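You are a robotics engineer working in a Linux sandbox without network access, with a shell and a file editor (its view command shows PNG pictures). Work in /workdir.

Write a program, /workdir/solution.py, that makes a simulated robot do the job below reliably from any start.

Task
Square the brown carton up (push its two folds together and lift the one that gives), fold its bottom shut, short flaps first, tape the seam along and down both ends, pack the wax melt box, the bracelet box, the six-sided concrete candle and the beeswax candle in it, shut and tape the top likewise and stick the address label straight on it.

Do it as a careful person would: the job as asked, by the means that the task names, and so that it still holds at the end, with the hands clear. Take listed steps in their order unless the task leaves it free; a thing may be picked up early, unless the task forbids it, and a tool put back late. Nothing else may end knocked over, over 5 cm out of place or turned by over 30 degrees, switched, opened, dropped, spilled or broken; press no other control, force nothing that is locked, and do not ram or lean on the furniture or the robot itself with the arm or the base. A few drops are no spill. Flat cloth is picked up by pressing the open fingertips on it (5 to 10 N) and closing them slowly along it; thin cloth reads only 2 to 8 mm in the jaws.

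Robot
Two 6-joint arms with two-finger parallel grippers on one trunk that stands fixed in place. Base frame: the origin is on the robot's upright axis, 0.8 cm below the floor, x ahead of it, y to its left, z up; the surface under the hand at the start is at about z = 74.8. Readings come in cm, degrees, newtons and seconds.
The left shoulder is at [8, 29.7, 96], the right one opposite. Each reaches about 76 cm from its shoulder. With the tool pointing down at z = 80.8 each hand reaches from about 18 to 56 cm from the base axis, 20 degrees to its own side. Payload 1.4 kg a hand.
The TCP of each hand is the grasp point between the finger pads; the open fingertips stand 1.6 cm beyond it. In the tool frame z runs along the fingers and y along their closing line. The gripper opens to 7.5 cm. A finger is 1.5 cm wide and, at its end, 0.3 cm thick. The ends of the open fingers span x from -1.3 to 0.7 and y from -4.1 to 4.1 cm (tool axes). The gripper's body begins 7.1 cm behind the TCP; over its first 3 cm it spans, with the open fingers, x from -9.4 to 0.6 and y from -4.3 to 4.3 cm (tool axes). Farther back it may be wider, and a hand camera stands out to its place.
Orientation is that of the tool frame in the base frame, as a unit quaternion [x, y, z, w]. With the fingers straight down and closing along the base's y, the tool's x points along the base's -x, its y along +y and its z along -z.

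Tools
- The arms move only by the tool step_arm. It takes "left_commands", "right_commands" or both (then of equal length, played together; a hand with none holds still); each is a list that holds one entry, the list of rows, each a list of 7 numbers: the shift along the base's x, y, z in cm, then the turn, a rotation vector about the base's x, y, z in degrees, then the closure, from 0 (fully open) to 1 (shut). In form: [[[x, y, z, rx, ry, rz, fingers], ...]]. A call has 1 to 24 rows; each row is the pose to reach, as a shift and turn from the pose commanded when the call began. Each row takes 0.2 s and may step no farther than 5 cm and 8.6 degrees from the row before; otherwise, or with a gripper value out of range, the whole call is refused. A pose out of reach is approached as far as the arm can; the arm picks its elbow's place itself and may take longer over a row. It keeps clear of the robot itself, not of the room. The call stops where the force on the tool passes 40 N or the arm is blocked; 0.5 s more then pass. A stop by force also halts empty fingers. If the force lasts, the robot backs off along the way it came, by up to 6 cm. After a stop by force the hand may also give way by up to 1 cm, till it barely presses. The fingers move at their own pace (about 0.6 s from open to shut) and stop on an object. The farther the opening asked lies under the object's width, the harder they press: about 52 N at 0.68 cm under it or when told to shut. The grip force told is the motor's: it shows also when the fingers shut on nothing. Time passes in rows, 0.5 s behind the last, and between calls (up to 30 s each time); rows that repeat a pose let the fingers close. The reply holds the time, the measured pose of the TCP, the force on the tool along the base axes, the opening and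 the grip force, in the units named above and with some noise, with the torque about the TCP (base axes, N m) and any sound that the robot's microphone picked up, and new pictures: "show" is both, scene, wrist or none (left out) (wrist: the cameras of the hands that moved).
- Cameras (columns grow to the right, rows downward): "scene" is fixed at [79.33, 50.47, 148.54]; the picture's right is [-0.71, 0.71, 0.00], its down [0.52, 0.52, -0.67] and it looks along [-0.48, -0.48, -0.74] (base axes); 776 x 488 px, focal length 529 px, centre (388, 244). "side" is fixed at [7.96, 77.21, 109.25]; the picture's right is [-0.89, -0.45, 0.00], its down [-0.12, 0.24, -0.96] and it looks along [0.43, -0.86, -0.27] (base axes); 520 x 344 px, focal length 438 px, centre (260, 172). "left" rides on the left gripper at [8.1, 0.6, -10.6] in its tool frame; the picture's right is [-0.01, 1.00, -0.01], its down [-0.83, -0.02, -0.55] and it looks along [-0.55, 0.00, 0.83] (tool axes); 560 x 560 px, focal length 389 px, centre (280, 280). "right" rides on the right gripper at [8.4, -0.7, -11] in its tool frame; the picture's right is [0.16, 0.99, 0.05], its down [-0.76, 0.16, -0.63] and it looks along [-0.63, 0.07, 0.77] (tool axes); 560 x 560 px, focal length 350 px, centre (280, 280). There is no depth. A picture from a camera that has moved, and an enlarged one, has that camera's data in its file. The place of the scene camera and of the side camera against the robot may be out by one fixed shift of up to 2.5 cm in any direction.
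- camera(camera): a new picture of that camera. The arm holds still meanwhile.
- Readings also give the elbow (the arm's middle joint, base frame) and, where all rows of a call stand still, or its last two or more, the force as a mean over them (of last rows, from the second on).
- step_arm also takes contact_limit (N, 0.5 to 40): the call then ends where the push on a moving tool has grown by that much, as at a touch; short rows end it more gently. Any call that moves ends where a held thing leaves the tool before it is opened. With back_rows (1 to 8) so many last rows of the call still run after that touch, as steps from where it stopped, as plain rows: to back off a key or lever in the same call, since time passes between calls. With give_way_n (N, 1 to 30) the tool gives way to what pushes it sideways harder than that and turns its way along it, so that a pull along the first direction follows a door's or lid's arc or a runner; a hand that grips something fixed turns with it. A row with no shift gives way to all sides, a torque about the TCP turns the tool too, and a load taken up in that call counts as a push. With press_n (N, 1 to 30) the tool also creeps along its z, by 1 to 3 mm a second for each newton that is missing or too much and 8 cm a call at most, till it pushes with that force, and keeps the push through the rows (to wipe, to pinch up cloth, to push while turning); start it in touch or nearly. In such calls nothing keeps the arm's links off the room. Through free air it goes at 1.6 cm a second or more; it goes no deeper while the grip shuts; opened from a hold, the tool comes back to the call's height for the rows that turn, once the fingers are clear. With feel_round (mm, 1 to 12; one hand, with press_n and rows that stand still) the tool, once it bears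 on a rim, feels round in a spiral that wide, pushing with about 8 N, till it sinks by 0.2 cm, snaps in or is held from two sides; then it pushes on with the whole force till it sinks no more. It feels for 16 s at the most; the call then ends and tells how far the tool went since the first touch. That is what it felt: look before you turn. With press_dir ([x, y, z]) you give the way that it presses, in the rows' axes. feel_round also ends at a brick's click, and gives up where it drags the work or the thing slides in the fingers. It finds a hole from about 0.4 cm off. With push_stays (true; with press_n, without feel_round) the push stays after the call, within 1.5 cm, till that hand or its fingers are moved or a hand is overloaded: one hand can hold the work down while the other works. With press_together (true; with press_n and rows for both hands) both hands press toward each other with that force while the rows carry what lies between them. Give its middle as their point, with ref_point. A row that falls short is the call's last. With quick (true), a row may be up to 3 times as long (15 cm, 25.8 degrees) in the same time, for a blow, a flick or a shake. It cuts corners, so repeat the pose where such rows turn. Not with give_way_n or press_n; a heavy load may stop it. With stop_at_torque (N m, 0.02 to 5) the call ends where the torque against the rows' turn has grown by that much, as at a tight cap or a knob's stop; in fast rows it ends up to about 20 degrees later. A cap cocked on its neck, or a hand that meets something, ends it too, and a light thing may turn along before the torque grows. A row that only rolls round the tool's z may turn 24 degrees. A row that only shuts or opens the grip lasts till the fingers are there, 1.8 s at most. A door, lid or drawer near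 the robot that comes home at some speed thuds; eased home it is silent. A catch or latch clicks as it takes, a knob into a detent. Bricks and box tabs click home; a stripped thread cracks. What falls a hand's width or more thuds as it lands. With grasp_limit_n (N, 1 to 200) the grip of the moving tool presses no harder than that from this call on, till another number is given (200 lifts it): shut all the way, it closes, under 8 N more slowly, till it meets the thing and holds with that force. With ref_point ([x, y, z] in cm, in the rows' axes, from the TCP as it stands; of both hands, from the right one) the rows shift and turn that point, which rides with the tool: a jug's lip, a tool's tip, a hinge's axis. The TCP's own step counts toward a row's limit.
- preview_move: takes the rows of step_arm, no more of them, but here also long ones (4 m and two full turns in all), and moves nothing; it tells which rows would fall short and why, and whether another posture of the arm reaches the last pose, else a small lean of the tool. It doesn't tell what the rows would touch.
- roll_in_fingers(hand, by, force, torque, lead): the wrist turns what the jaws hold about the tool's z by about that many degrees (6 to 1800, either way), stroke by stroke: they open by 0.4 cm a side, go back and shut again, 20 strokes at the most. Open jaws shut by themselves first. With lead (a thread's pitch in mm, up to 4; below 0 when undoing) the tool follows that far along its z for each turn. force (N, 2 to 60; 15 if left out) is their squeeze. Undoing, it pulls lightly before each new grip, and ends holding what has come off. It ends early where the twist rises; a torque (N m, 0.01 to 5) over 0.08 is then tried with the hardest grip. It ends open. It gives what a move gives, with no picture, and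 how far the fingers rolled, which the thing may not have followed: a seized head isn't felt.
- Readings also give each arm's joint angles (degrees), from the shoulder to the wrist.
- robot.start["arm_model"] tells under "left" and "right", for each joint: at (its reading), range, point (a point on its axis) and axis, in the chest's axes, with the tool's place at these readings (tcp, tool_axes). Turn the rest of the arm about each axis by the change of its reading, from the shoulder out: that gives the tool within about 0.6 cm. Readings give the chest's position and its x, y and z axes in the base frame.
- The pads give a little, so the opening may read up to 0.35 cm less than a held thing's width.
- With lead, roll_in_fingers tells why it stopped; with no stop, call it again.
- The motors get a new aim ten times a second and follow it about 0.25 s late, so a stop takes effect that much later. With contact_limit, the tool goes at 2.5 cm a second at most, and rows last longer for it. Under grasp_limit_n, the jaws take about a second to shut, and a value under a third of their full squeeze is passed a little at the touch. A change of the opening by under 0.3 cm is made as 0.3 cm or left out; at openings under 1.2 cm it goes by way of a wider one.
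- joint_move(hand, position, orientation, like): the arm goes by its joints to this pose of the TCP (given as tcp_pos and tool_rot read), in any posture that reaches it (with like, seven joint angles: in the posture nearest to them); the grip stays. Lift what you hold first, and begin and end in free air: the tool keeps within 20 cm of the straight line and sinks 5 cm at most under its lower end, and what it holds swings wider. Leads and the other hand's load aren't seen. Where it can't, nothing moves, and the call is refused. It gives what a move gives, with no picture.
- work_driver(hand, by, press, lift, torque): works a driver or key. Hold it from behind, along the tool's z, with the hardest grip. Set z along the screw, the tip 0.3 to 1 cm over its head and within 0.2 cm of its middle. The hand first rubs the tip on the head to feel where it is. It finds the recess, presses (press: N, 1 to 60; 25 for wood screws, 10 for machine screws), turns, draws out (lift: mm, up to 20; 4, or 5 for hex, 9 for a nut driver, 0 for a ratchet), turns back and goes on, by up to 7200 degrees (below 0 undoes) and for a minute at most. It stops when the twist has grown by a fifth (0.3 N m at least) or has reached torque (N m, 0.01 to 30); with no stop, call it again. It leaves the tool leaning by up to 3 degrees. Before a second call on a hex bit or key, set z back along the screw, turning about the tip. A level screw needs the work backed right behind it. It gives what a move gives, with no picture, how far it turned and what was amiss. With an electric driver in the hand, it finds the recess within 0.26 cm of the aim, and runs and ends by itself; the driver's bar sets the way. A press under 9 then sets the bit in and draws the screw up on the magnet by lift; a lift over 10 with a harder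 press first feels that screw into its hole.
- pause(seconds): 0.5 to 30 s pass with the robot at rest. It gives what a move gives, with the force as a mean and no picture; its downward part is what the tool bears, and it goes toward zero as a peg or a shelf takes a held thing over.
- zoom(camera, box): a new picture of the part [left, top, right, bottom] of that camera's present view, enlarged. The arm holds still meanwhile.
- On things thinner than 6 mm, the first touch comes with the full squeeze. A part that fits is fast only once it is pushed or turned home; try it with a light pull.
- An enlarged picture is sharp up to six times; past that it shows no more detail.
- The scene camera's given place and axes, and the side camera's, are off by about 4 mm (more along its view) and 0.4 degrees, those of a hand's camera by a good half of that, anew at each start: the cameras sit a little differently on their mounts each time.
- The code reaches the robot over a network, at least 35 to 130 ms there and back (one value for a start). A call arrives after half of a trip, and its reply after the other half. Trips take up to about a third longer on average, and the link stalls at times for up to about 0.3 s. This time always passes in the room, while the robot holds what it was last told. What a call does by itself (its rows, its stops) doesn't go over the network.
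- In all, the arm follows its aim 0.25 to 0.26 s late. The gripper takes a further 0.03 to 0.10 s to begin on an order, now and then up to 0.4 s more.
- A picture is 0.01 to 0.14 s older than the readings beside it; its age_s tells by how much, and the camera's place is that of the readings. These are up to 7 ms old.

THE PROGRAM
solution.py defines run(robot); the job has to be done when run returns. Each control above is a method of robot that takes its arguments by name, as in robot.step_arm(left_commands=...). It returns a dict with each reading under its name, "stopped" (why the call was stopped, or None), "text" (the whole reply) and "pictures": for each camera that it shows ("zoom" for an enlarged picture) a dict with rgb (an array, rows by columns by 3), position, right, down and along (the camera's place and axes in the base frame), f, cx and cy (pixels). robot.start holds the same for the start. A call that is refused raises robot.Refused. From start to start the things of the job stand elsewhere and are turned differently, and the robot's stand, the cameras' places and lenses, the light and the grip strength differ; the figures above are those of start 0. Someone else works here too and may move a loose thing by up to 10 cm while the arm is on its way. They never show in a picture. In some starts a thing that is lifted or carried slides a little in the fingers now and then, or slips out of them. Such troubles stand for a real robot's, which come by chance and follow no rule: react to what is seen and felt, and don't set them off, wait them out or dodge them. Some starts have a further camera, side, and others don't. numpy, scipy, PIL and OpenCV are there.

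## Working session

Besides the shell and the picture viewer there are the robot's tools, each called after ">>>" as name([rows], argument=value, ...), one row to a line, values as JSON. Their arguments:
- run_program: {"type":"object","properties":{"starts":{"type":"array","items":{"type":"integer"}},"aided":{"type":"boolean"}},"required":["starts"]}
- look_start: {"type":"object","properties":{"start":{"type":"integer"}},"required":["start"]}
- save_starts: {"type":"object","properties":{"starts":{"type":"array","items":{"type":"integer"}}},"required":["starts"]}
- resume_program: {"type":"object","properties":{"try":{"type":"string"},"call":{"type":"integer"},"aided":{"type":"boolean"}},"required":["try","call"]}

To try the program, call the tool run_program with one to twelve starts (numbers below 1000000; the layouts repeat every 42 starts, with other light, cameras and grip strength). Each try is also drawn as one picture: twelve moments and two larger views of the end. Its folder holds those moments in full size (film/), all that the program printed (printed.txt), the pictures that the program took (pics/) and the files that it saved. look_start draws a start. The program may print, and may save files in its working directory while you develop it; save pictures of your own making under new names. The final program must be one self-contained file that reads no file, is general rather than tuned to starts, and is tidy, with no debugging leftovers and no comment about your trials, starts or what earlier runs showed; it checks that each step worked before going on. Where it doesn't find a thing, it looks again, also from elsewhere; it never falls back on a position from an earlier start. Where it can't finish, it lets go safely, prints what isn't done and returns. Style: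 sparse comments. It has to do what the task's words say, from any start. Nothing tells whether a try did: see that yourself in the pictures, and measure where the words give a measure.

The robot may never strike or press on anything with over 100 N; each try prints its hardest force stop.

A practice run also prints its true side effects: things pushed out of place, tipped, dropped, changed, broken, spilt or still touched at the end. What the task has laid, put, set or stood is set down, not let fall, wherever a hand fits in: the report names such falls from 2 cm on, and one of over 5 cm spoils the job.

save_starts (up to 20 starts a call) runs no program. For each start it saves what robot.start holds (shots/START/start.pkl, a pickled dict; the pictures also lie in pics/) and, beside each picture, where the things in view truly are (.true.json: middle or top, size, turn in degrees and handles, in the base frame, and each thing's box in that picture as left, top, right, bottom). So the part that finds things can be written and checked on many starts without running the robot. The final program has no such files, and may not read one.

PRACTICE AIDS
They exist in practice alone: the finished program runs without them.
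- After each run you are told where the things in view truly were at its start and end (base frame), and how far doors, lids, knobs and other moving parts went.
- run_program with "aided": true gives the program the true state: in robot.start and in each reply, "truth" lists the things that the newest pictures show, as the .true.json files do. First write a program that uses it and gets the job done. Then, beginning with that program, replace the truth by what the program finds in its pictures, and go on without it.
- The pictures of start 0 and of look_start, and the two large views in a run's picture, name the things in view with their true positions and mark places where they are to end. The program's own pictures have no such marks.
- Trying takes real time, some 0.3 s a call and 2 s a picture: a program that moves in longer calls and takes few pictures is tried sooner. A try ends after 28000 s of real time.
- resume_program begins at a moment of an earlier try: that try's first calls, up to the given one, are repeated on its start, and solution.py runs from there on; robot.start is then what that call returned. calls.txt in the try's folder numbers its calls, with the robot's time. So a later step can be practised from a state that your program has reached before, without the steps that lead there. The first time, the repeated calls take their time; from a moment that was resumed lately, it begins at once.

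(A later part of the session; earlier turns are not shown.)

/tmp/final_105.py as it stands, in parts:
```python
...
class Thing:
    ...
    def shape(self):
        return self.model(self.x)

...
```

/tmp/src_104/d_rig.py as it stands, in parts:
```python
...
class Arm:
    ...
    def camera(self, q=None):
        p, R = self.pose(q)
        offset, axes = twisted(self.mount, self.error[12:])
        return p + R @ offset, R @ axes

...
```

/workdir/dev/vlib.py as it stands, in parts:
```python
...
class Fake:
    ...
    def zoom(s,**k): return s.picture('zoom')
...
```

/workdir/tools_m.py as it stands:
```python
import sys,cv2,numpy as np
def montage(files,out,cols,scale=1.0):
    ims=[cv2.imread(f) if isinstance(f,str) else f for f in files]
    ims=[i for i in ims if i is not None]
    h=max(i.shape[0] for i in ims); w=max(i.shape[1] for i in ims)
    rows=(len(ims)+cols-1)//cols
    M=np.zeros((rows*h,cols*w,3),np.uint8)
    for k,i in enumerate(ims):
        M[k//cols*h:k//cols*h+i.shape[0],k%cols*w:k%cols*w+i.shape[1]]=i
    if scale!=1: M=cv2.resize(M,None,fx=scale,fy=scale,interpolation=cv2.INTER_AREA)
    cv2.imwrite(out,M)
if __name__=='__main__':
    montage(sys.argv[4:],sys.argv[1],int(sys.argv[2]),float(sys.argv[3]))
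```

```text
truly, parts that move: brown carton back bottom flap turns from 90 (shut) to 0 (open) degrees: 0 at the start, -11.3 to 90.8 on the way, 90 at the end; brown carton back wall turns from 90 (shut) to 0 (open) degrees: 178 at the start, 45 to 178 on the way, 90.2 at the end; brown carton left bottom flap turns from 90 (shut) to 0 (open) degrees: 0 at the start, 0 to 151.5 on the way, 89.7 at the end; brown carton front bottom flap turns from 90 (shut) to 0 (open) degrees: 0 at the start, -9 to 90.8 on the way, 90 at the end; brown carton left wall turns from 90 (shut) to 0 (open) degrees: 2 at the start, 2 to 135 on the way, 89.8 at the end; brown carton back top flap turns from 90 (shut) to 0 (open) degrees: 0 at the start, -0.9 to 90.3 on the way, 90.3 at the end; brown carton left top flap turns from 90 (shut) to 0 (open) degrees: 0 at the start, -106.8 to 95.8 on the way, 89.9 at the end; brown carton front top flap turns from 90 (shut) to 0 (open) degrees: 0 at the start, -1 to 90.3 on the way, 90.2 at the end
The carton is packed, taped and labelled.

start 212: the program ran to its end; ended at 1254 s after 627 calls; force stops 0; side effects: none; picture: runs/105_start212/film.png
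truly, at the start (base frame, cm): brown carton middle [47.5, 6.8, 74.3], turned -92.0 degrees; wax melt box middle [50.9, 45.7, 75.5], turned -172.0 degrees; brown carton inside top [42.8, 6.9, 82.0], turned -92.0 degrees; bracelet box middle [61.2, 30.7, 75.7], turned -45.0 degrees; six-sided concrete candle middle [49.0, 27.1, 76.3], turned 179.0 degrees; beeswax candle middle [38.6, 22.5, 78.0], turned 14.0 degrees; address label middle [51.1, -45.8, 81.6], turned -73.0 degrees; brown carton back bottom flap middle [38.0, -7.9, 75.2], turned to 0.0 degrees (shut 90.0, open 0.0); brown carton left bottom flap middle [38.9, 10.1, 75.0], turned to 0.0 degrees (shut 90.0, open 0.0); brown carton right bottom flap middle [38.3, -10.9, 74.6], turned to -0.0 degrees (shut 90.0, open 0.0); brown carton front bottom flap middle [38.4, 7.1, 74.3], turned to 0.0 degrees (shut 90.0, open 0.0); brown carton left wall middle [47.6, 9.8, 75.0], turned to 2.0 degrees (shut 90.0, open 0.0); brown carton back wall middle [47.1, -8.2, 75.2], turned to 178.0 degrees (shut 90.0, open 0.0); brown carton right wall middle [47.0, -11.2, 74.6], turned to 2.0 degrees (shut 90.0, open 0.0); brown carton left top flap middle [56.3, 9.6, 75.0], turned to 0.0 degrees (shut 90.0, open 0.0); brown carton front top flap middle [56.6, 6.6, 74.3], turned to 0.0 degrees (shut 90.0, open 0.0)
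truly, at the end (base frame, cm): brown carton middle [43.2, 5.5, 79.6], turned 33.0 degrees; wax melt box middle [52.5, 2.4, 76.2], turned -147.0 degrees; brown carton inside top [47.4, -0.9, 74.9], turned 33.0 degrees; bracelet box middle [52.9, 2.0, 79.1], turned 31.0 degrees; six-sided concrete candle middle [42.6, -5.9, 77.1], turned 122.0 degrees; beeswax candle middle [45.9, -0.1, 78.6], turned 46.0 degrees; address label middle [47.6, -4.3, 85.1], turned -56.0 degrees; label feeder middle [53.6, -45.0, 77.9], turned -73.0 degrees; brown carton left wall middle [38.6, -6.7, 79.6], turned to 88.5 degrees (shut 90.0, open 0.0); brown carton left top flap middle [41.7, -4.5, 84.5], turned to 90.0 degrees (shut 90.0, open 0.0); red tape gun middle [58.5, -27.9, 77.0], turned 15.0 degrees
truly, parts that move: brown carton back bottom flap turns from 90 (shut) to 0 (open) degrees: 0 at the start, -12.5 to 90.7 on the way, 90 at the end; brown carton left bottom flap turns from 90 (shut) to 0 (open) degrees: 0 at the start, 0 to 151.4 on the way, 89.7 at the end; brown carton right bottom flap turns from 90 (shut) to 0 (open) degrees: -0 at the start, -0 to 153.6 on the way, 89.7 at the end; brown carton front bottom flap turns from 90 (shut) to 0 (open) degrees: 0 at the start, 0 to 90.5 on the way, 90 at the end; brown carton left wall turns from 90 (shut) to 0 (open) degrees: 2 at the start, 2 to 132.3 on the way, 88.5 at the end; brown carton back wall turns from 90 (shut) to 0 (open) degrees: 178 at the start, 47.7 to 178 on the way, 91.5 at the end; brown carton right wall turns from 90 (shut) to 0 (open) degrees: 2 at the start, 2 to 132.3 on the way, 88.5 at the end; brown carton left top flap turns from 90 (shut) to 0 (open) degrees: 0 at the start, -113.5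 to 101.5 on the way, 90 at the end
The carton is packed, taped and labelled.

start 213: the program ran to its end; ended at 1454 s after 749 calls; force stops 0; side effects: none; picture: runs/105_start213/film.png
truly, at the start (base frame, cm): brown carton middle [47.7, -0.6, 75.1], turned -71.0 degrees; wax melt box middle [69.7, 29.7, 76.1], turned -103.0 degrees; brown carton inside top [43.3, -2.1, 82.8], turned -71.0 degrees; bracelet box middle [57.2, 24.9, 76.3], turned -77.0 degrees; six-sided concrete candle middle [45.3, 20.7, 77.1], turned 20.0 degrees; beeswax candle middle [41.3, 43.5, 78.8], turned 4.0 degrees; address label middle [72.1, -48.9, 82.4], turned -95.0 degrees; brown carton left bottom flap middle [38.5, -0.5, 75.8], turned to 0.0 degrees (shut 90.0, open 0.0); brown carton front bottom flap middle [39.1, -3.5, 75.1], turned to 0.0 degrees (shut 90.0, open 0.0); brown carton back bottom flap middle [43.9, -17.7, 76.0], turned to 0.3 degrees (shut 90.0, open 0.0); brown carton left wall middle [46.8, 2.3, 75.8], turned to 2.0 degrees (shut 90.0, open 0.0); brown carton right bottom flap middle [45.2, -20.4, 75.3], turned to -0.0 degrees (shut 90.0, open 0.0); brown carton back wall middle [52.5, -14.8, 76.0], turned to 178.0 degrees (shut 90.0, open 0.0); brown carton left top flap middle [55.1, 5.1, 75.8], turned to 0.0 degrees (shut 90.0, open 0.0); brown carton front top flap middle [56.4, 2.4, 75.1], turned to 0.0 degrees (shut 90.0, open 0.0); brown carton back top flap middle [61.2, -11.8, 76.0], turned to 0.0 degrees (shut 90.0, open 0.0)
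truly, at the end (base frame, cm): brown carton middle [43.3, 4.8, 80.4], turned 35.0 degrees; wax melt box middle [53.0, 1.6, 76.9], turned 37.0 degrees; brown carton inside top [47.6, -1.6, 75.7], turned 35.0 degrees; bracelet box middle [52.9, 1.7, 79.5], turned 35.0 degrees; six-sided concrete candle middle [42.4, -6.8, 77.8], turned 63.0 degrees; beeswax candle middle [46.5, -0.8, 79.2], turned 39.0 degrees; address label middle [47.7, -5.1, 85.9], turned -55.0 degrees; red tape gun middle [52.7, -31.5, 77.8], turned -50.0 degrees; brown carton left wall middle [38.8, -7.7, 80.4], turned to 90.2 degrees (shut 90.0, open 0.0); brown carton left top flap middle [42.0, -5.5, 85.3], turned to 90.0 degrees (shut 90.0, open 0.0)
truly, parts that move: brown carton left bottom flap turns from 90 (shut) to 0 (open) degrees: 0 at the start, 0 to 152.6 on the way, 89.7 at the end; brown carton front bottom flap turns from 90 (shut) to 0 (open) degrees: 0 at the start, -0.1 to 90.8 on the way, 90 at the end; brown carton back bottom flap turns from 90 (shut) to 0 (open) degrees: 0.3 at the start, -12.2 to 90.9 on the way, 90 at the end; brown carton left wall turns from 90 (shut) to 0 (open) degrees: 2 at the start, 2 to 135 on the way, 90.2 at the end; brown carton right bottom flap turns from 90 (shut) to 0 (open) degrees: -0 at the start, -0 to 151.8 on the way, 89.7 at the end; brown carton back wall turns from 90 (shut) to 0 (open) degrees: 178 at the start, 45 to 178 on the way, 89.8 at the end; brown carton left top flap turns from 90 (shut) to 0 (open) degrees: 0 at the start, -108.4 to 96.6 on the way, 90 at the end; brown carton front top flap turns from 90 (shut) to 0 (open) degrees: 0 at the start, -0.9 to 90.3 on the way, 90.2 at the end
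The carton is packed, taped and labelled.

start 214: the program ran to its end; ended at 1257 s after 635 calls; force stops 0; side effects: none; picture: runs/105_start214/film.png
truly, at the start (base frame, cm): brown carton middle [32.8, -1.2, 73.5], turned -21.0 degrees; wax melt box middle [56.1, 17.3, 74.7], turned -142.0 degrees; brown carton inside top [31.2, -5.6, 81.2], turned -21.0 degrees; bracelet box middle [40.9, 39.7, 74.9], turned 81.0 degrees; six-sided concrete candle middle [35.9, 27.2, 75.6], turned 175.0 degrees; beeswax candle middle [43.7, 21.1, 77.4], turned -52.0 degrees; address label middle [58.9, -39.5, 80.9], turned -96.0 degrees; brown carton left bottom flap middle [26.9, -8.2, 74.2], turned to 0.0 degrees (shut 90.0, open 0.0); brown carton front bottom flap middle [29.6, -9.7, 73.5], turned to 0.0 degrees (shut 90.0, open 0.0); brown carton left wall middle [30.0, -0.1, 74.2], turned to 2.0 degrees (shut 90.0, open 0.0); brown carton left top flap middle [33.2, 8.1, 74.2], turned to 0.0 degrees (shut 90.0, open 0.0); brown carton back bottom flap middle [43.6, -15.0, 74.4], turned to 0.0 degrees (shut 90.0, open 0.0); brown carton front top flap middle [36.1, 7.4, 73.5], turned to 0.0 degrees (shut 90.0, open 0.0); brown carton back wall middle [46.8, -6.5, 74.4], turned to 178.0 degrees (shut 90.0, open 0.0); red tape gun middle [39.9, -28.6, 76.2], turned -52.0 degrees; brown carton back top flap middle [50.1, 2.0, 74.4], turned to 0.0 degrees (shut 90.0, open 0.0)
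truly, at the end (base frame, cm): brown carton middle [44.0, 5.5, 78.8], turned 36.0 degrees; wax melt box middle [53.7, 1.9, 75.4], turned -141.0 degrees; brown carton inside top [48.5, -0.8, 74.1], turned 36.0 degrees; bracelet box middle [53.3, 1.9, 78.3], turned -145.0 degrees; six-sided concrete candle middle [44.0, -6.1, 76.4], turned 128.0 degrees; beeswax candle middle [46.9, 0.0, 77.9], turned -18.0 degrees; address label middle [48.9, -4.6, 84.3], turned -54.0 degrees; red tape gun middle [40.1, -28.7, 76.2], turned -51.0 degrees; label feeder middle [61.5, -39.8, 77.1], turned -96.0 degrees; brown carton left wall middle [39.9, -7.0, 78.8], turned to 89.8 degrees (shut 90.0, open 0.0); brown carton left top flap middle [43.0, -4.8, 83.8], turned to 89.9 degrees (shut 90.0, open 0.0)
truly, parts that move: brown carton left bottom flap turns from 90 (shut) to 0 (open) degrees: 0 at the start, 0 to 152.6 on the way, 89.7 at the end; brown carton front bottom flap turns from 90 (shut) to 0 (open) degrees: 0 at the start, -1.2 to 90.9 on the way, 90 at the end; brown carton left wall turns from 90 (shut) to 0 (open) degrees: 2 at the start, 2 to 131.5 on the way, 89.8 at the end; brown carton left top flap turns from 90 (shut) to 0 (open) degrees: 0 at the start, -115.5 to 101.1 on the way, 89.9 at the end; brown carton back bottom flap turns from 90 (shut) to 0 (open) degrees: 0 at the start, -12.6 to 91 on the way, 90 at the end; brown carton front top flap turns from 90 (shut) to 0 (open) degrees: 0 at the start, -2.7 to 90.3 on the way, 90.2 at the end; brown carton back wall turns from 90 (shut) to 0 (open) degrees: 178 at the start, 48.5 to 178 on the way, 90.2 at the end; brown carton back top flap turns from 90 (shut) to 0 (open) degrees: 0 at the start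, -6.7 to 90.3 on the way, 90.3 at the end
The carton is packed, taped and labelled.

start 215: the program ran to its end; ended at 1219 s after 625 calls; force stops 0; side effects: none; picture: runs/105_start215/film.png
truly, at the start (base frame, cm): brown carton middle [37.4, 10.6, 74.8], turned -70.0 degrees; wax melt box middle [58.1, 46.6, 76.0], turned 171.0 degrees; brown carton inside top [33.0, 8.9, 82.4], turned -70.0 degrees; bracelet box middle [38.8, 35.9, 76.2], turned 9.0 degrees; six-sided concrete candle middle [35.8, 49.9, 76.9], turned -63.0 degrees; beeswax candle middle [28.9, 29.8, 78.7], turned -63.0 degrees; address label middle [57.2, -42.5, 82.1], turned -85.0 degrees; brown carton front bottom flap middle [28.8, 7.4, 74.8], turned to 0.0 degrees (shut 90.0, open 0.0); brown carton left bottom flap middle [28.1, 10.4, 75.4], turned to 0.0 degrees (shut 90.0, open 0.0); brown carton back bottom flap middle [34.0, -6.7, 75.7], turned to 0.0 degrees (shut 90.0, open 0.0); brown carton right bottom flap middle [35.4, -9.4, 75.0], turned to -0.0 degrees (shut 90.0, open 0.0); brown carton left wall middle [36.3, 13.4, 75.4], turned to 2.0 degrees (shut 90.0, open 0.0); brown carton back wall middle [42.6, -3.5, 75.7], turned to 178.0 degrees (shut 90.0, open 0.0); brown carton right wall middle [43.6, -6.3, 75.0], turned to 2.0 degrees (shut 90.0, open 0.0); brown carton left top flap middle [44.5, 16.4, 75.4], turned to 0.0 degrees (shut 90.0, open 0.0); brown carton front top flap middle [46.0, 13.7, 74.8], turned to 0.0 degrees (shut 90.0, open 0.0)
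truly, at the end (base frame, cm): brown carton middle [44.6, 7.8, 80.1], turned 35.0 degrees; wax melt box middle [54.3, 4.0, 76.7], turned -142.0 degrees; brown carton inside top [49.0, 1.5, 75.4], turned 35.0 degrees; bracelet box middle [54.0, 4.6, 79.6], turned -144.0 degrees; six-sided concrete candle middle [44.1, -3.4, 77.6], turned -115.0 degrees; beeswax candle middle [47.0, 2.0, 79.3], turned 149.0 degrees; address label middle [49.5, -1.9, 85.6], turned -55.0 degrees; red tape gun middle [47.7, -20.7, 77.5], turned 16.0 degrees; label feeder middle [59.7, -42.2, 78.3], turned -85.0 degrees
truly, parts that move: brown carton front bottom flap turns from 90 (shut) to 0 (open) degrees: 0 at the start, -0.6 to 90.5 on the way, 90 at the end; brown carton left bottom flap turns from 90 (shut) to 0 (open) degrees: 0 at the start, 0 to 151.8 on the way, 89.7 at the end; brown carton back bottom flap turns from 90 (shut) to 0 (open) degrees: 0 at the start, -12.6 to 90.7 on the way, 90 at the end; brown carton right bottom flap turns from 90 (shut) to 0 (open) degrees: -0 at the start, -0 to 151.2 on the way, 89.7 at the end; brown carton left wall turns from 90 (shut) to 0 (open) degrees: 2 at the start, 2 to 132.8 on the way, 88.7 at the end; brown carton back wall turns from 90 (shut) to 0 (open) degrees: 178 at the start, 47.2 to 178 on the way, 91.3 at the end; brown carton right wall turns from 90 (shut) to 0 (open) degrees: 2 at the start, 2 to 132.8 on the way, 88.7 at the end; brown carton left top flap turns from 90 (shut) to 0 (open) degrees: 0 at the start, -109.5 to 98.1 on the way, 90 at the end
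The carton is packed, taped and labelled.

start 216: the program ran to its end; ended at 1396 s after 702 calls; force stops 0; side effects: none; picture: runs/105_start216/film.png
truly, at the start (base frame, cm): brown carton middle [53.4, 17.7, 74.9], turned -100.0 degrees; wax melt box middle [59.7, 49.2, 76.1], turned -142.0 degrees; brown carton inside top [48.7, 18.5, 82.5], turned -100.0 degrees; bracelet box middle [45.2, 54.6, 76.3], turned -43.0 degrees; six-sided concrete candle middle [54.9, 34.6, 76.7], turned -73.0 degrees; beeswax candle middle [36.1, 41.5, 78.2], turned -71.0 degrees; address label middle [63.5, -34.0, 82.2], turned -105.0 degrees; brown carton back bottom flap middle [41.9, 4.5, 75.8], turned to 0.0 degrees (shut 90.0, open 0.0); brown carton right bottom flap middle [41.7, 1.5, 75.1], turned to -0.0 degrees (shut 90.0, open 0.0); brown carton back wall middle [50.9, 3.0, 75.8], turned to 178.0 degrees (shut 90.0, open 0.0); brown carton front bottom flap middle [44.4, 19.3, 74.9], turned to 0.0 degrees (shut 90.0, open 0.0); brown carton left bottom flap middle [45.3, 22.2, 75.5], turned to 0.0 degrees (shut 90.0, open 0.0); brown carton back top flap middle [59.9, 1.4, 75.8], turned to 0.0 degrees (shut 90.0, open 0.0); brown carton left wall middle [53.9, 20.7, 75.5], turned to 2.0 degrees (shut 90.0, open 0.0); red tape gun middle [55.9, -17.5, 77.6], turned 45.0 degrees; brown carton front top flap middle [62.4, 16.2, 74.9], turned to 0.0 degrees (shut 90.0, open 0.0)
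truly, at the end (base frame, cm): brown carton middle [42.8, 6.6, 80.2], turned 37.0 degrees; wax melt box middle [52.6, 3.2, 76.8], turned -143.0 degrees; brown carton inside top [47.3, 0.4, 75.5], turned 37.0 degrees; bracelet box middle [52.5, 3.3, 79.8], turned 35.0 degrees; six-sided concrete candle middle [42.4, -4.7, 77.4], turned -115.0 degrees; beeswax candle middle [45.4, 1.0, 78.8], turned -46.0 degrees; address label middle [48.0, -3.0, 85.7], turned -55.0 degrees; brown carton left wall middle [38.9, -5.8, 80.2], turned to 88.5 degrees (shut 90.0, open 0.0); brown carton left top flap middle [41.9, -3.5, 85.1], turned to 90.0 degrees (shut 90.0, open 0.0)
truly, parts that move: brown carton back bottom flap turns from 90 (shut) to 0 (open) degrees: 0 at the start, -12.5 to 90.6 on the way, 90 at the end; brown carton right bottom flap turns from 90 (shut) to 0 (open) degrees: -0 at the start, -0 to 152.5 on the way, 89.7 at the end; brown carton back wall turns from 90 (shut) to 0 (open) degrees: 178 at the start, 46.9 to 178 on the way, 91.5 at the end; brown carton front bottom flap turns from 90 (shut) to 0 (open) degrees: 0 at the start, 0 to 90.5 on the way, 90 at the end; brown carton left bottom flap turns from 90 (shut) to 0 (open) degrees: 0 at the start, 0 to 152.1 on the way, 89.7 at the end; brown carton back top flap turns from 90 (shut) to 0 (open) degrees: 0 at the start, -6 to 90.3 on the way, 90.3 at the end; brown carton left wall turns from 90 (shut) to 0 (open) degrees: 2 at the start, 2 to 133.1 on the way, 88.5 at the end; brown carton front top flap turns from 90 (shut) to 0 (open) degrees: 0 at the start, -1.3 to 90.3 on the way, 90.2 at the end
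The carton is packed, taped and labelled.
```

View /workdir/runs/105_start205/film.png

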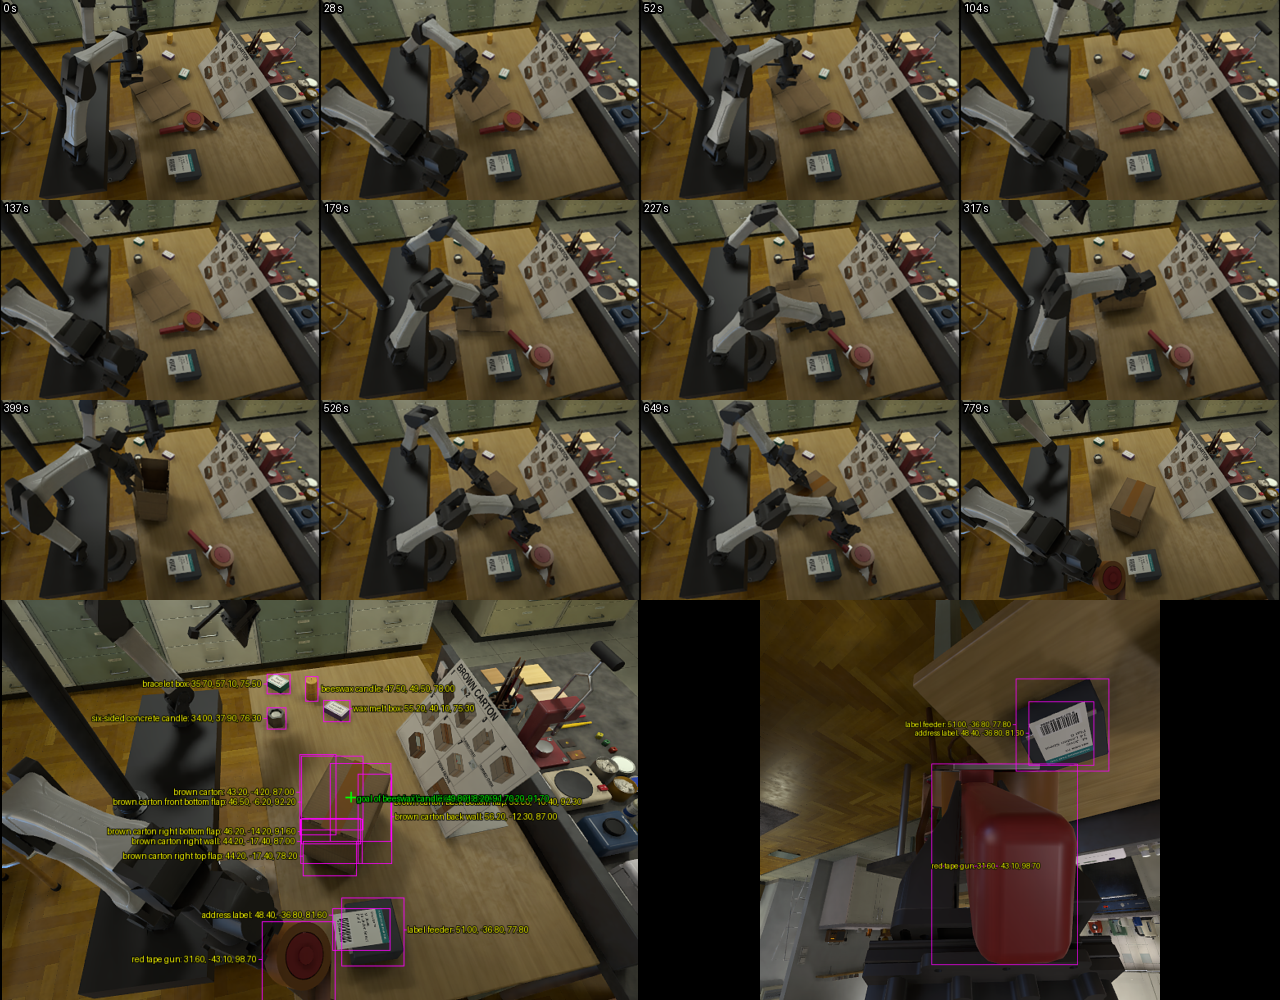

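```bash
cd /workdir; ls runs/105_start205; grep -n "" runs/105_start205/calls.txt | sed -n '300,385p' | cut -c1-230
```

```text
calls.txt
film
film.png
pics
printed.txt
solution.py
300:300 633.9 s step_arm
301:301 634.0 s camera
302:302 634.2 s zoom
303:303 638.1 s step_arm
304:304 640.3 s step_arm
305:305 640.4 s camera
306:306 640.6 s zoom
307:307 644.2 s step_arm
308:308 644.2 s camera
309:309 647.5 s step_arm
310:310 647.6 s camera
311:311 649.3 s step_arm
312:312 651.4 s step_arm
313:313 651.4 s camera
314:314 651.7 s zoom
315:315 654.4 s step_arm
316:316 654.5 s camera
317:317 657.7 s step_arm
318:318 658.9 s step_arm
319:319 660.7 s step_arm
320:320 660.8 s camera
321:321 661.0 s zoom
322:322 667.4 s step_arm
323:323 669.3 s step_arm
324:324 669.4 s camera
325:325 669.6 s zoom
326:326 670.0 s camera
327:327 671.4 s step_arm
328:328 673.0 s step_arm
329:329 674.8 s step_arm
330:330 678.4 s step_arm
331:331 680.4 s step_arm
332:332 682.1 s step_arm
333:333 683.7 s step_arm
334:334 685.3 s step_arm
335:335 686.7 s step_arm
336:336 688.5 s step_arm
337:337 690.4 s step_arm
338:338 692.4 s step_arm
339:339 692.5 s camera
340:340 692.7 s zoom
341:341 694.2 s step_arm
342:342 695.2 s step_arm
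343:343 697.4 s step_arm
344:344 700.2 s step_arm
345:345 703.0 s step_arm
346:346 705.4 s step_arm
347:347 707.6 s step_arm
348:348 710.2 s step_arm
349:349 712.8 s step_arm
350:350 715.4 s step_arm
351:351 716.6 s step_arm
352:352 721.4 s step_arm
353:353 722.9 s step_arm
354:354 724.3 s step_arm
355:355 725.5 s step_arm
356:356 727.0 s step_arm
357:357 728.7 s step_arm
358:358 730.5 s step_arm
359:359 733.1 s step_arm
360:360 735.3 s step_arm
361:361 736.9 s step_arm
362:362 738.7 s step_arm
363:363 741.1 s step_arm
364:364 749.1 s step_arm
365:365 750.6 s step_arm
366:366 751.4 s joint_move
367:367 753.7 s step_arm
368:368 754.5 s joint_move
369:369 756.9 s step_arm
370:370 759.8 s step_arm
371:371 760.6 s joint_move
372:372 762.6 s step_arm
373:373 765.4 s step_arm
374:374 766.2 s joint_move
375:375 768.6 s step_arm
376:376 769.4 s joint_move
377:377 770.8 s step_arm
378:378 771.6 s joint_move
379:379 774.8 s step_arm
380:380 775.6 s joint_move
381:381 779.0 s step_arm
```

```bash
cd /workdir && sed -n 80,165p src/h_tape.py; sed -n '245,300p' runs/105_start205/calls.txt | awk '{printf "%s:%s:%s ", $1,$2,substr($4,1,4)}'; echo; ls runs/105_start205/pics/*.png | tail -32 | xargs -n1 basename | tr '\n' ' '; ls runs/105_start205/film
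```

```text
            for aim in roll_tape(grasp, rim + BOARD, stages):
                track[:3] += S @ veer
                self.play(track, {right: [aim]}, speed, swing=3)
                off = roller() - aim.point
                shift = (track - seam)[:3] @ S * (1 - face) + .8 * off * face - .6 * off * Y
                track[:3] = seam[:3] + S @ np.clip(shift, (-4, -1.3, -1.2), 1.2)
                log('roller', *roller_state(self, grasp), shift.round(1))
            return rig.heard

        def note(heard, in_place=True):
            self.stretches.append(in_place and 'rip' in heard and 'snap' not in heard)
            log('stretch', self.stretches, heard)

        roll(TAPE_START, speed=1)
        self.play(self.seat, {left: [hold(-2.4, -.5, 14 if rim < TALL + 2 else 18, ahead=2, roll=28)]})
        low_enough = depth() > 2.5
        note(roll(TAPE_FAR_END, X), low_enough)
        roll(TAPE_FAR_EDGE, veer=-.5 * Y)
        roll(TAPE_TOP[:1], Z)
        roll(TAPE_EASE[:1])
        grasp = self.in_hand(gun, grasp)  # the push on the far end may have twisted it in the fingers
        roll(TAPE_EASE)
        roll(TAPE_TOP[1:2], Z)
        self.play(self.seat, {left: [hold(-2.4, .6, 2, roll=28), hold(-1, 1.5, roll=28)]}, 1.5)
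        self.play(site, {left: [hold(5.6, 1.5, 0, 60, -1), hold(5.6, 0, 12, 60, -1)]}, 1.5)
        note(roll(TAPE_TOP[2:3], Z, veer=-.7 * Y) + roll(TAPE_TOP[3:5], Z) + roll(TAPE_TOP[5:], Z, veer=.35 * Y))
        self.play(site, {left: [hold(5.6, 1.5, 0, 60, -1), hold(5.6, 1.5, 0, 25, 0), hold(5.6, -.3, 15, 25, 0)]})
        on_top = depth()
        roll(TAPE_NEAR_EDGE[:2])
        for _ in range(4):
            if depth() < on_top + .8:
                roll(TAPE_NEAR_EDGE[1:2], veer=-X)
        roll(TAPE_NEAR_EDGE[2:])
        heard = roll(TAPE_NEAR_END, X)
        note(heard.partition('snap')[0], depth() > 4)
        roll(TAPE_CUT)
        roll(TAPE_OFF, speed=1.5)
        self.play(site, {left: [hold(5.6, 2, 0, 25, 0), hold(13, 6, 0, 25, 0)]}, 2)
        self.put(gun, gun.x[:4], grasp)

    def tape_has_run(self):
        return sum(self.stretches) == 3

    def seam_is_covered(self):
        carton, self.taped = self.carton, True
        carton.x[LEFT_FLAP:FAR_FLAP + 1] = 90
        top = rim_height(carton.x) + BOARD
        strip = partial(upright, [cuboid(-LONG / 2 - BOARD, LONG / 2 + BOARD, -2.4, 2.4, top, top + .01)])
        with suppress(Failed):
            views = self.watch(*self.rig.arms)
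            found = fit(strip, carton.x[:4], (1, 1, 0, 3), views)
            log('strip', found.evidence, (found.x[:3] - carton.x[:3]) @ spin(carton.x[3]), found.x[3] - carton.x[3])
            if found.evidence > .35 and norm(found.x[:3] - carton.x[:3]) < 1.8:
                return True
        self.taped = False
        return False

    def tape(self):
        if not self.tape_has_run():
            self.run_tape()
        if not self.tape_has_run():
            raise Failed('the tape did not run off in one piece')
        if not self.seam_is_covered():
            raise Failed('the tape does not cover the seam')

    def prepare_to_tape_again(self):
        if not (self.stretches and self.seam_is_covered()):
            self.watch(*self.rig.arms)
            self.fold_long_flaps()
        elif self.tape_has_run():
            return
        else:
            self.seat = self.carton.x
            self.go(self.left, self.seat, push_left_flap(rim_height(self.seat), -2.4, 2, roll=28))
        self.take_gun()

    def put_gun_back(self):
        """As near to where it lay at first as the carton allows."""
        def distance(sites):
            return norm(wrap(sites - self.gun_home) / vec(3, 3, 1, 20), axis=-1)

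        self.rig.stand_by(self.left)
        if distance(self.gun.x[:4]) > 1:
            sites = self.gun_home + np.stack(grid(range(-12, 13), range(-20, 5), [0], range(-30, 31, 10)), -1)
            room = self.room_for(self.gun, sites, dots(self.neighbours(self.gun)) * (X + Y))
            self.shift(self.gun, sites, np.sqrt(distance(sites)) + 3 * lack(room, 1.5))
245:532.0:came 246:532.2:zoom 247:538.6:step 248:538.7:came 249:538.9:zoom 250:539.3:came 251:540.6:step 252:542.2:step 253:543.8:step 254:545.2:step 255:547.2:step 256:548.8:step 257:550.4:step 258:552.0:step 259:553.6:step 260:555.4:step 261:557.2:step 262:559.4:step 263:559.5:came 264:559.7:zoom 265:561.2:step 266:562.2:step 267:564.4:step 268:567.2:step 269:570.0:step 270:572.4:step 271:574.6:step 272:577.1:step 273:579.7:step 274:582.3:step 275:583.5:step 276:588.3:step 277:589.7:step 278:591.1:step 279:592.3:step 280:593.7:step 281:595.5:step 282:597.3:step 283:599.9:step 284:602.1:step 285:603.7:step 286:605.5:step 287:607.9:step 288:612.2:step 289:615.3:step 290:616.1:join 291:621.8:step 292:621.9:came 293:622.1:zoom 294:624.5:step 295:625.5:step 296:627.3:step 297:628.1:join 298:630.1:step 299:630.2:came 300:633.9:step 
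271_right.png 272_zoom.png 274_right.png 275_zoom.png 278_right.png 280_right.png 283_right.png 284_zoom.png 286_right.png 287_zoom.png 288_right.png 302_right.png 303_zoom.png 333_right.png 334_zoom.png 340_left.png 342_right.png 343_zoom.png 346_right.png 347_zoom.png 349_right.png 351_right.png 355_right.png 356_zoom.png 358_right.png 362_right.png 363_zoom.png 366_right.png 367_zoom.png 368_right.png 382_right.png 383_zoom.png 00_0s.png
01_28s.png
02_52s.png
03_104s.png
04_137s.png
05_179s.png
06_227s.png
07_317s.png
08_399s.png
09_526s.png
10_649s.png
11_779s.png
```

```bash
cd /workdir && cat > solution.py <<'E'
def run(robot):
    s = robot.start
    print({k: v for k, v in s.items() if k not in ('pictures', 'text', 'truth', 'arm_model')})
    for cam in ('scene', 'right', 'left'):
        r = robot.camera(camera=cam)
        print(cam, [(t['name'], t['centre'], t['yaw'], t.get('tilt')) for t in r.get('truth', []) if t['name'] in ('red tape gun', 'brown carton')])
    robot.zoom(camera='scene', box=[200, 60, 620, 400])
E
```

```text
(no output)
```

>>> resume_program(try="105_start205", call=289, aided=true)

```text
start 205: the program ran to its end; ended at 616 s after 4 calls; force stops 0; side effects: parcel tape gun is still touched; picture: runs/106_start205/film.png
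truly, at the start (base frame, cm): brown carton middle [40.6, 17.0, 74.3], turned -68.0 degrees; wax melt box middle [55.2, 40.1, 75.3], turned -46.0 degrees; brown carton inside top [36.2, 15.2, 81.9], turned -68.0 degrees; bracelet box middle [62.7, 21.3, 75.5], turned -123.0 degrees; six-sided concrete candle middle [34.0, 37.9, 76.3], turned -145.0 degrees; beeswax candle middle [58.6, 55.0, 78.0], turned 22.0 degrees; address label middle [48.4, -36.8, 81.6], turned -90.0 degrees; brown carton back bottom flap middle [37.8, -0.3, 75.2], turned to 0.0 degrees (shut 90.0, open 0.0); brown carton right bottom flap middle [39.3, -3.0, 74.5], turned to -0.0 degrees (shut 90.0, open 0.0); brown carton front bottom flap middle [32.2, 13.6, 74.3], turned to 0.0 degrees (shut 90.0, open 0.0); brown carton left bottom flap middle [31.4, 16.5, 74.9], turned to 0.0 degrees (shut 90.0, open 0.0); brown carton back wall middle [46.3, 3.1, 75.2], turned to 178.0 degrees (shut 90.0, open 0.0); brown carton right wall middle [47.4, 0.3, 74.5], turned to 2.0 degrees (shut 90.0, open 0.0); brown carton left wall middle [39.5, 19.8, 74.9], turned to 2.0 degrees (shut 90.0, open 0.0); brown carton left top flap middle [47.6, 23.1, 74.9], turned to 0.0 degrees (shut 90.0, open 0.0); brown carton front top flap middle [49.1, 20.5, 74.3], turned to 0.0 degrees (shut 90.0, open 0.0)
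truly, at the end (base frame, cm): brown carton middle [45.2, 3.8, 87.0], turned -146.0 degrees; wax melt box middle [55.2, 40.1, 75.3], turned -46.0 degrees; brown carton inside top [49.5, -2.6, 91.7], turned -146.0 degrees; bracelet box middle [35.7, 57.1, 75.5], turned -45.0 degrees; six-sided concrete candle middle [34.0, 37.9, 76.3], turned -145.0 degrees; beeswax candle middle [47.5, 49.5, 78.0], turned 30.0 degrees; address label middle [48.4, -36.8, 81.6], turned -90.0 degrees; red tape gun middle [41.0, -13.4, 116.5], turned 29.0 degrees; brown carton front bottom flap middle [47.3, 0.6, 92.2], turned to 90.7 degrees (shut 90.0, open 0.0); brown carton right bottom flap middle [43.7, -6.5, 91.6], turned to 94.6 degrees (shut 90.0, open 0.0); brown carton left bottom flap middle [55.1, 1.2, 91.4], turned to 96.9 degrees (shut 90.0, open 0.0); brown carton back bottom flap middle [51.4, -6.0, 92.3], turned to 89.3 degrees (shut 90.0, open 0.0); brown carton right wall middle [40.5, -8.6, 87.0], turned to 89.1 degrees (shut 90.0, open 0.0); brown carton left wall middle [58.3, 3.2, 87.0], turned to 89.1 degrees (shut 90.0, open 0.0); brown carton front top flap middle [45.2, 3.8, 77.8], turned to -0.3 degrees (shut 90.0, open 0.0); brown carton back wall middle [53.5, -9.1, 86.9], turned to 90.9 degrees (shut 90.0, open 0.0)
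truly, parts that move: brown carton back bottom flap turns from 90 (shut) to 0 (open) degrees: 0 at the start, -11.8 to 91 on the way, 89.3 at the end; brown carton right bottom flap turns from 90 (shut) to 0 (open) degrees: -0 at the start, -0 to 155.1 on the way, 94.6 at the end; brown carton front bottom flap turns from 90 (shut) to 0 (open) degrees: 0 at the start, -7.9 to 90.7 on the way, 90.7 at the end; brown carton left bottom flap turns from 90 (shut) to 0 (open) degrees: 0 at the start, 0 to 154 on the way, 96.9 at the end; brown carton back wall turns from 90 (shut) to 0 (open) degrees: 178 at the start, 48.8 to 178 on the way, 90.9 at the end; brown carton right wall turns from 90 (shut) to 0 (open) degrees: 2 at the start, 2 to 131.2 on the way, 89.1 at the end; brown carton left wall turns from 90 (shut) to 0 (open) degrees: 2 at the start, 2 to 131.2 on the way, 89.1 at the end; brown carton left top flap turns from 90 (shut) to 0 (open) degrees: 0 at the start, 0 to 1.6 on the way, 1.3 at the end
{'stopped': None, 'time_s': 615.3, 'left_tcp_pos': [42.4, 6.8, 99.77], 'left_tool_rot': [0.444, 0.867, -0.082, 0.213], 'left_contact_force': [0.7, -0.6, 1.0], 'left_torque': [0.0, -0.01, 0.02], 'left_grip_width': 0.0, 'left_grip_force': 43.8, 'left_joint angles': [31.8, 21.0, 0.0, 76.8, 56.8, 82.8, -20.8], 'left_elbow': [15.69, 24.0, 120.7], 'right_tcp_pos': [35.95, -14.81, 118.76], 'right_tool_rot': [0.357, 0.767, 0.522, -0.108], 'right_contact_force': [-6.4, 1.9, -9.1], 'right_torque': [-0.06, 0.15, 0.04], 'right_grip_width': 2.18, 'right_grip_force': 59.8, 'right_joint angles': [-2.6, 2.5, 0.0, 82.6, 73.7, 27.6, 60.4], 'right_elbow': [9.09, -30.11, 122.4], "right joints allow a turn about the tool's z of": [50.0, -190.0], 'chest position': [0.01, -0.02, 96.0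], 'chest axes': [[1.0, 0.0, -0.0001], [0.0, 1.0, 0.0], [0.0001, 0.0, 1.0]], 'heard': 'snap', 'stops so far': 1}
scene [('brown carton', [45.2, 3.8, 87.0], -146.0, 90), ('red tape gun', [41.1, -13.4, 116.5], 29.0, 99)]
right [('brown carton', [45.2, 3.8, 87.0], -146.0, 90), ('red tape gun', [41.0, -13.4, 116.5], 29.0, 99)]
left [('brown carton', [45.2, 3.8, 87.0], -146.0, 90), ('red tape gun', [41.0, -13.4, 116.5], 29.0, 99)]
```

>>> resume_program(try="105_start205", call=365, aided=true)

```text
start 205: the program ran to its end; ended at 751 s after 4 calls; force stops 1, the hardest at 59 N; side effects: parcel carton back bottom is still touched; parcel tape gun is still touched; picture: runs/107_start205/film.png
truly, at the start (base frame, cm): brown carton middle [40.6, 17.0, 74.3], turned -68.0 degrees; wax melt box middle [55.2, 40.1, 75.3], turned -46.0 degrees; brown carton inside top [36.2, 15.2, 81.9], turned -68.0 degrees; bracelet box middle [62.7, 21.3, 75.5], turned -123.0 degrees; six-sided concrete candle middle [34.0, 37.9, 76.3], turned -145.0 degrees; beeswax candle middle [58.6, 55.0, 78.0], turned 22.0 degrees; address label middle [48.4, -36.8, 81.6], turned -90.0 degrees; brown carton back bottom flap middle [37.8, -0.3, 75.2], turned to 0.0 degrees (shut 90.0, open 0.0); brown carton right bottom flap middle [39.3, -3.0, 74.5], turned to -0.0 degrees (shut 90.0, open 0.0); brown carton front bottom flap middle [32.2, 13.6, 74.3], turned to 0.0 degrees (shut 90.0, open 0.0); brown carton left bottom flap middle [31.4, 16.5, 74.9], turned to 0.0 degrees (shut 90.0, open 0.0); brown carton back wall middle [46.3, 3.1, 75.2], turned to 178.0 degrees (shut 90.0, open 0.0); brown carton right wall middle [47.4, 0.3, 74.5], turned to 2.0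 degrees (shut 90.0, open 0.0); brown carton left wall middle [39.5, 19.8, 74.9], turned to 2.0 degrees (shut 90.0, open 0.0); brown carton left top flap middle [47.6, 23.1, 74.9], turned to 0.0 degrees (shut 90.0, open 0.0); brown carton front top flap middle [49.1, 20.5, 74.3], turned to 0.0 degrees (shut 90.0, open 0.0)
truly, at the end (base frame, cm): brown carton middle [44.2, -4.4, 87.0], turned -119.0 degrees; wax melt box middle [55.2, 40.1, 75.3], turned -46.0 degrees; bracelet box middle [35.7, 57.1, 75.5], turned -45.0 degrees; six-sided concrete candle middle [34.0, 37.9, 76.3], turned -145.0 degrees; beeswax candle middle [47.5, 49.5, 78.0], turned 30.0 degrees; address label middle [48.4, -36.8, 81.6], turned -90.0 degrees; red tape gun middle [64.5, -29.4, 84.6], turned -44.0 degrees; brown carton back wall middle [57.5, -12.0, 87.0], turned to 91.0 degrees (shut 90.0, open 0.0); label feeder middle [51.0, -36.8, 77.8], turned -90.0 degrees; brown carton right wall middle [45.6, -17.5, 87.0], turned to 89.0 degrees (shut 90.0, open 0.0); brown carton front bottom flap middle [47.5, -6.2, 92.2], turned to 90.6 degrees (shut 90.0, open 0.0); brown carton back top flap middle [57.3, -11.9, 77.8], turned to 2.4 degrees (shut 90.0, open 0.0); brown carton right bottom flap middle [47.5, -14.2, 91.6], turned to 94.1 degrees (shut 90.0, open 0.0); brown carton back bottom flap middle [54.1, -10.2, 92.3], turned to 89.6 degrees (shut 90.0, open 0.0); brown carton left bottom flap middle [54.1, -2.1, 91.5], turned to 96.3 degrees (shut 90.0, open 0.0); brown carton right top flap middle [45.6, -17.5, 78.2], turned to -0.1 degrees (shut 90.0, open 0.0)
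truly, parts that move: brown carton back bottom flap turns from 90 (shut) to 0 (open) degrees: 0 at the start, 0 to 89.6 on the way, 89.6 at the end; brown carton right bottom flap turns from 90 (shut) to 0 (open) degrees: -0 at the start, -0 to 94.6 on the way, 94.1 at the end; brown carton front bottom flap turns from 90 (shut) to 0 (open) degrees: 0 at the start, 0 to 90.7 on the way, 90.6 at the end; brown carton left bottom flap turns from 90 (shut) to 0 (open) degrees: 0 at the start, 0 to 96.9 on the way, 96.3 at the end; brown carton back wall turns from 90 (shut) to 0 (open) degrees: 178 at the start, 90.9 to 178 on the way, 91 at the end; brown carton right wall turns from 90 (shut) to 0 (open) degrees: 2 at the start, 2 to 89.1 on the way, 89 at the end; brown carton left wall turns from 90 (shut) to 0 (open) degrees: 2 at the start, 2 to 89.1 on the way, 89 at the end; brown carton left top flap turns from 90 (shut) to 0 (open) degrees: 0 at the start, 0 to 0 on the way, 0 at the end
{'stopped': 'stopped in row 5 (right hand): the force on the tool passed its limit at 59 N (the readings are from after the stop); the commanded pose is now the measured one', 'time_s': 750.6, 'left_tcp_pos': [41.77, 7.99, 99.64], 'left_tool_rot': [0.447, 0.865, -0.083, 0.212], 'left_contact_force': [0.2, -0.1, 0.8], 'left_torque': [0.0, -0.01, 0.01], 'left_grip_width': 0.0, 'left_grip_force': 43.8, 'left_joint angles': [30.8, 18.3, 0.0, 80.6, 55.9, 82.1, -22.1], 'left_elbow': [14.89, 24.7, 121.1], 'right_tcp_pos': [59.02, -26.12, 87.05], 'right_tool_rot': [0.372, 0.891, -0.079, 0.248], 'right_contact_force': [6.7, -0.2, 12.9], 'right_torque': [0.74, 1.29, 0.0], 'right_grip_width': 2.18, 'right_grip_force': 59.8, 'right_joint angles': [7.6, 49.0, 0.0, 61.1, 48.5, 112.0, 48.7], 'right_elbow':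 [27.79, -27.11, 113.3], "right joints allow a turn about the tool's z of": [60.0, -170.0], 'chest position': [-0.01, -0.01, 96.0], 'chest axes': [[1.0, 0.0001, 0.0002], [-0.0001, 1.0, -0.0001], [-0.0002, 0.0001, 1.0]], 'stops so far': '2, the hardest at 59 N', 'stopped in row 5 (right hand)': 'the force on the tool passed its limit at 59 N (the readings are from after the stop); the commanded pose is now the measured one'}
scene [('brown carton', [44.2, -4.4, 87.0], -119.0, 90), ('red tape gun', [64.5, -29.4, 84.6], -44.0, 32)]
right [('brown carton', [44.2, -4.4, 87.0], -119.0, 90), ('red tape gun', [64.5, -29.4, 84.6], -44.0, 32)]
left [('brown carton', [44.2, -4.4, 87.0], -119.0, 90), ('red tape gun', [64.5, -29.4, 84.6], -44.0, 32)]
```

```bash
cd /workdir && cp /tmp/final_105.py solution.py; ls runs/107_start205/pics/*.png runs/106_start205/pics/*.png | tail -20; python3 - <<'E'
import cv2,glob,numpy as np
from tools_m import montage
ims=[]
for r in ('106','107'):
    F=sorted(glob.glob(f'runs/{r}_start205/pics/*.png'))[-3:]
    for f in F:
        im=cv2.imread(f); im=(255*(im/255.)**.6).astype(np.uint8); ims.append(cv2.resize(im,(int(im.shape[1]*460/im.shape[0]),460)))
rows=[np.hstack(ims[:3]),np.hstack(ims[3:])]
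cv2.imwrite('/tmp/o.png',np.vstack(rows))
E
```

```text
runs/106_start205/pics/332_scene.png
runs/106_start205/pics/333_right.png
runs/106_start205/pics/334_left.png
runs/106_start205/pics/335_zoom.png
runs/107_start205/pics/412_scene.png
runs/107_start205/pics/413_right.png
runs/107_start205/pics/414_left.png
runs/107_start205/pics/415_zoom.png
```

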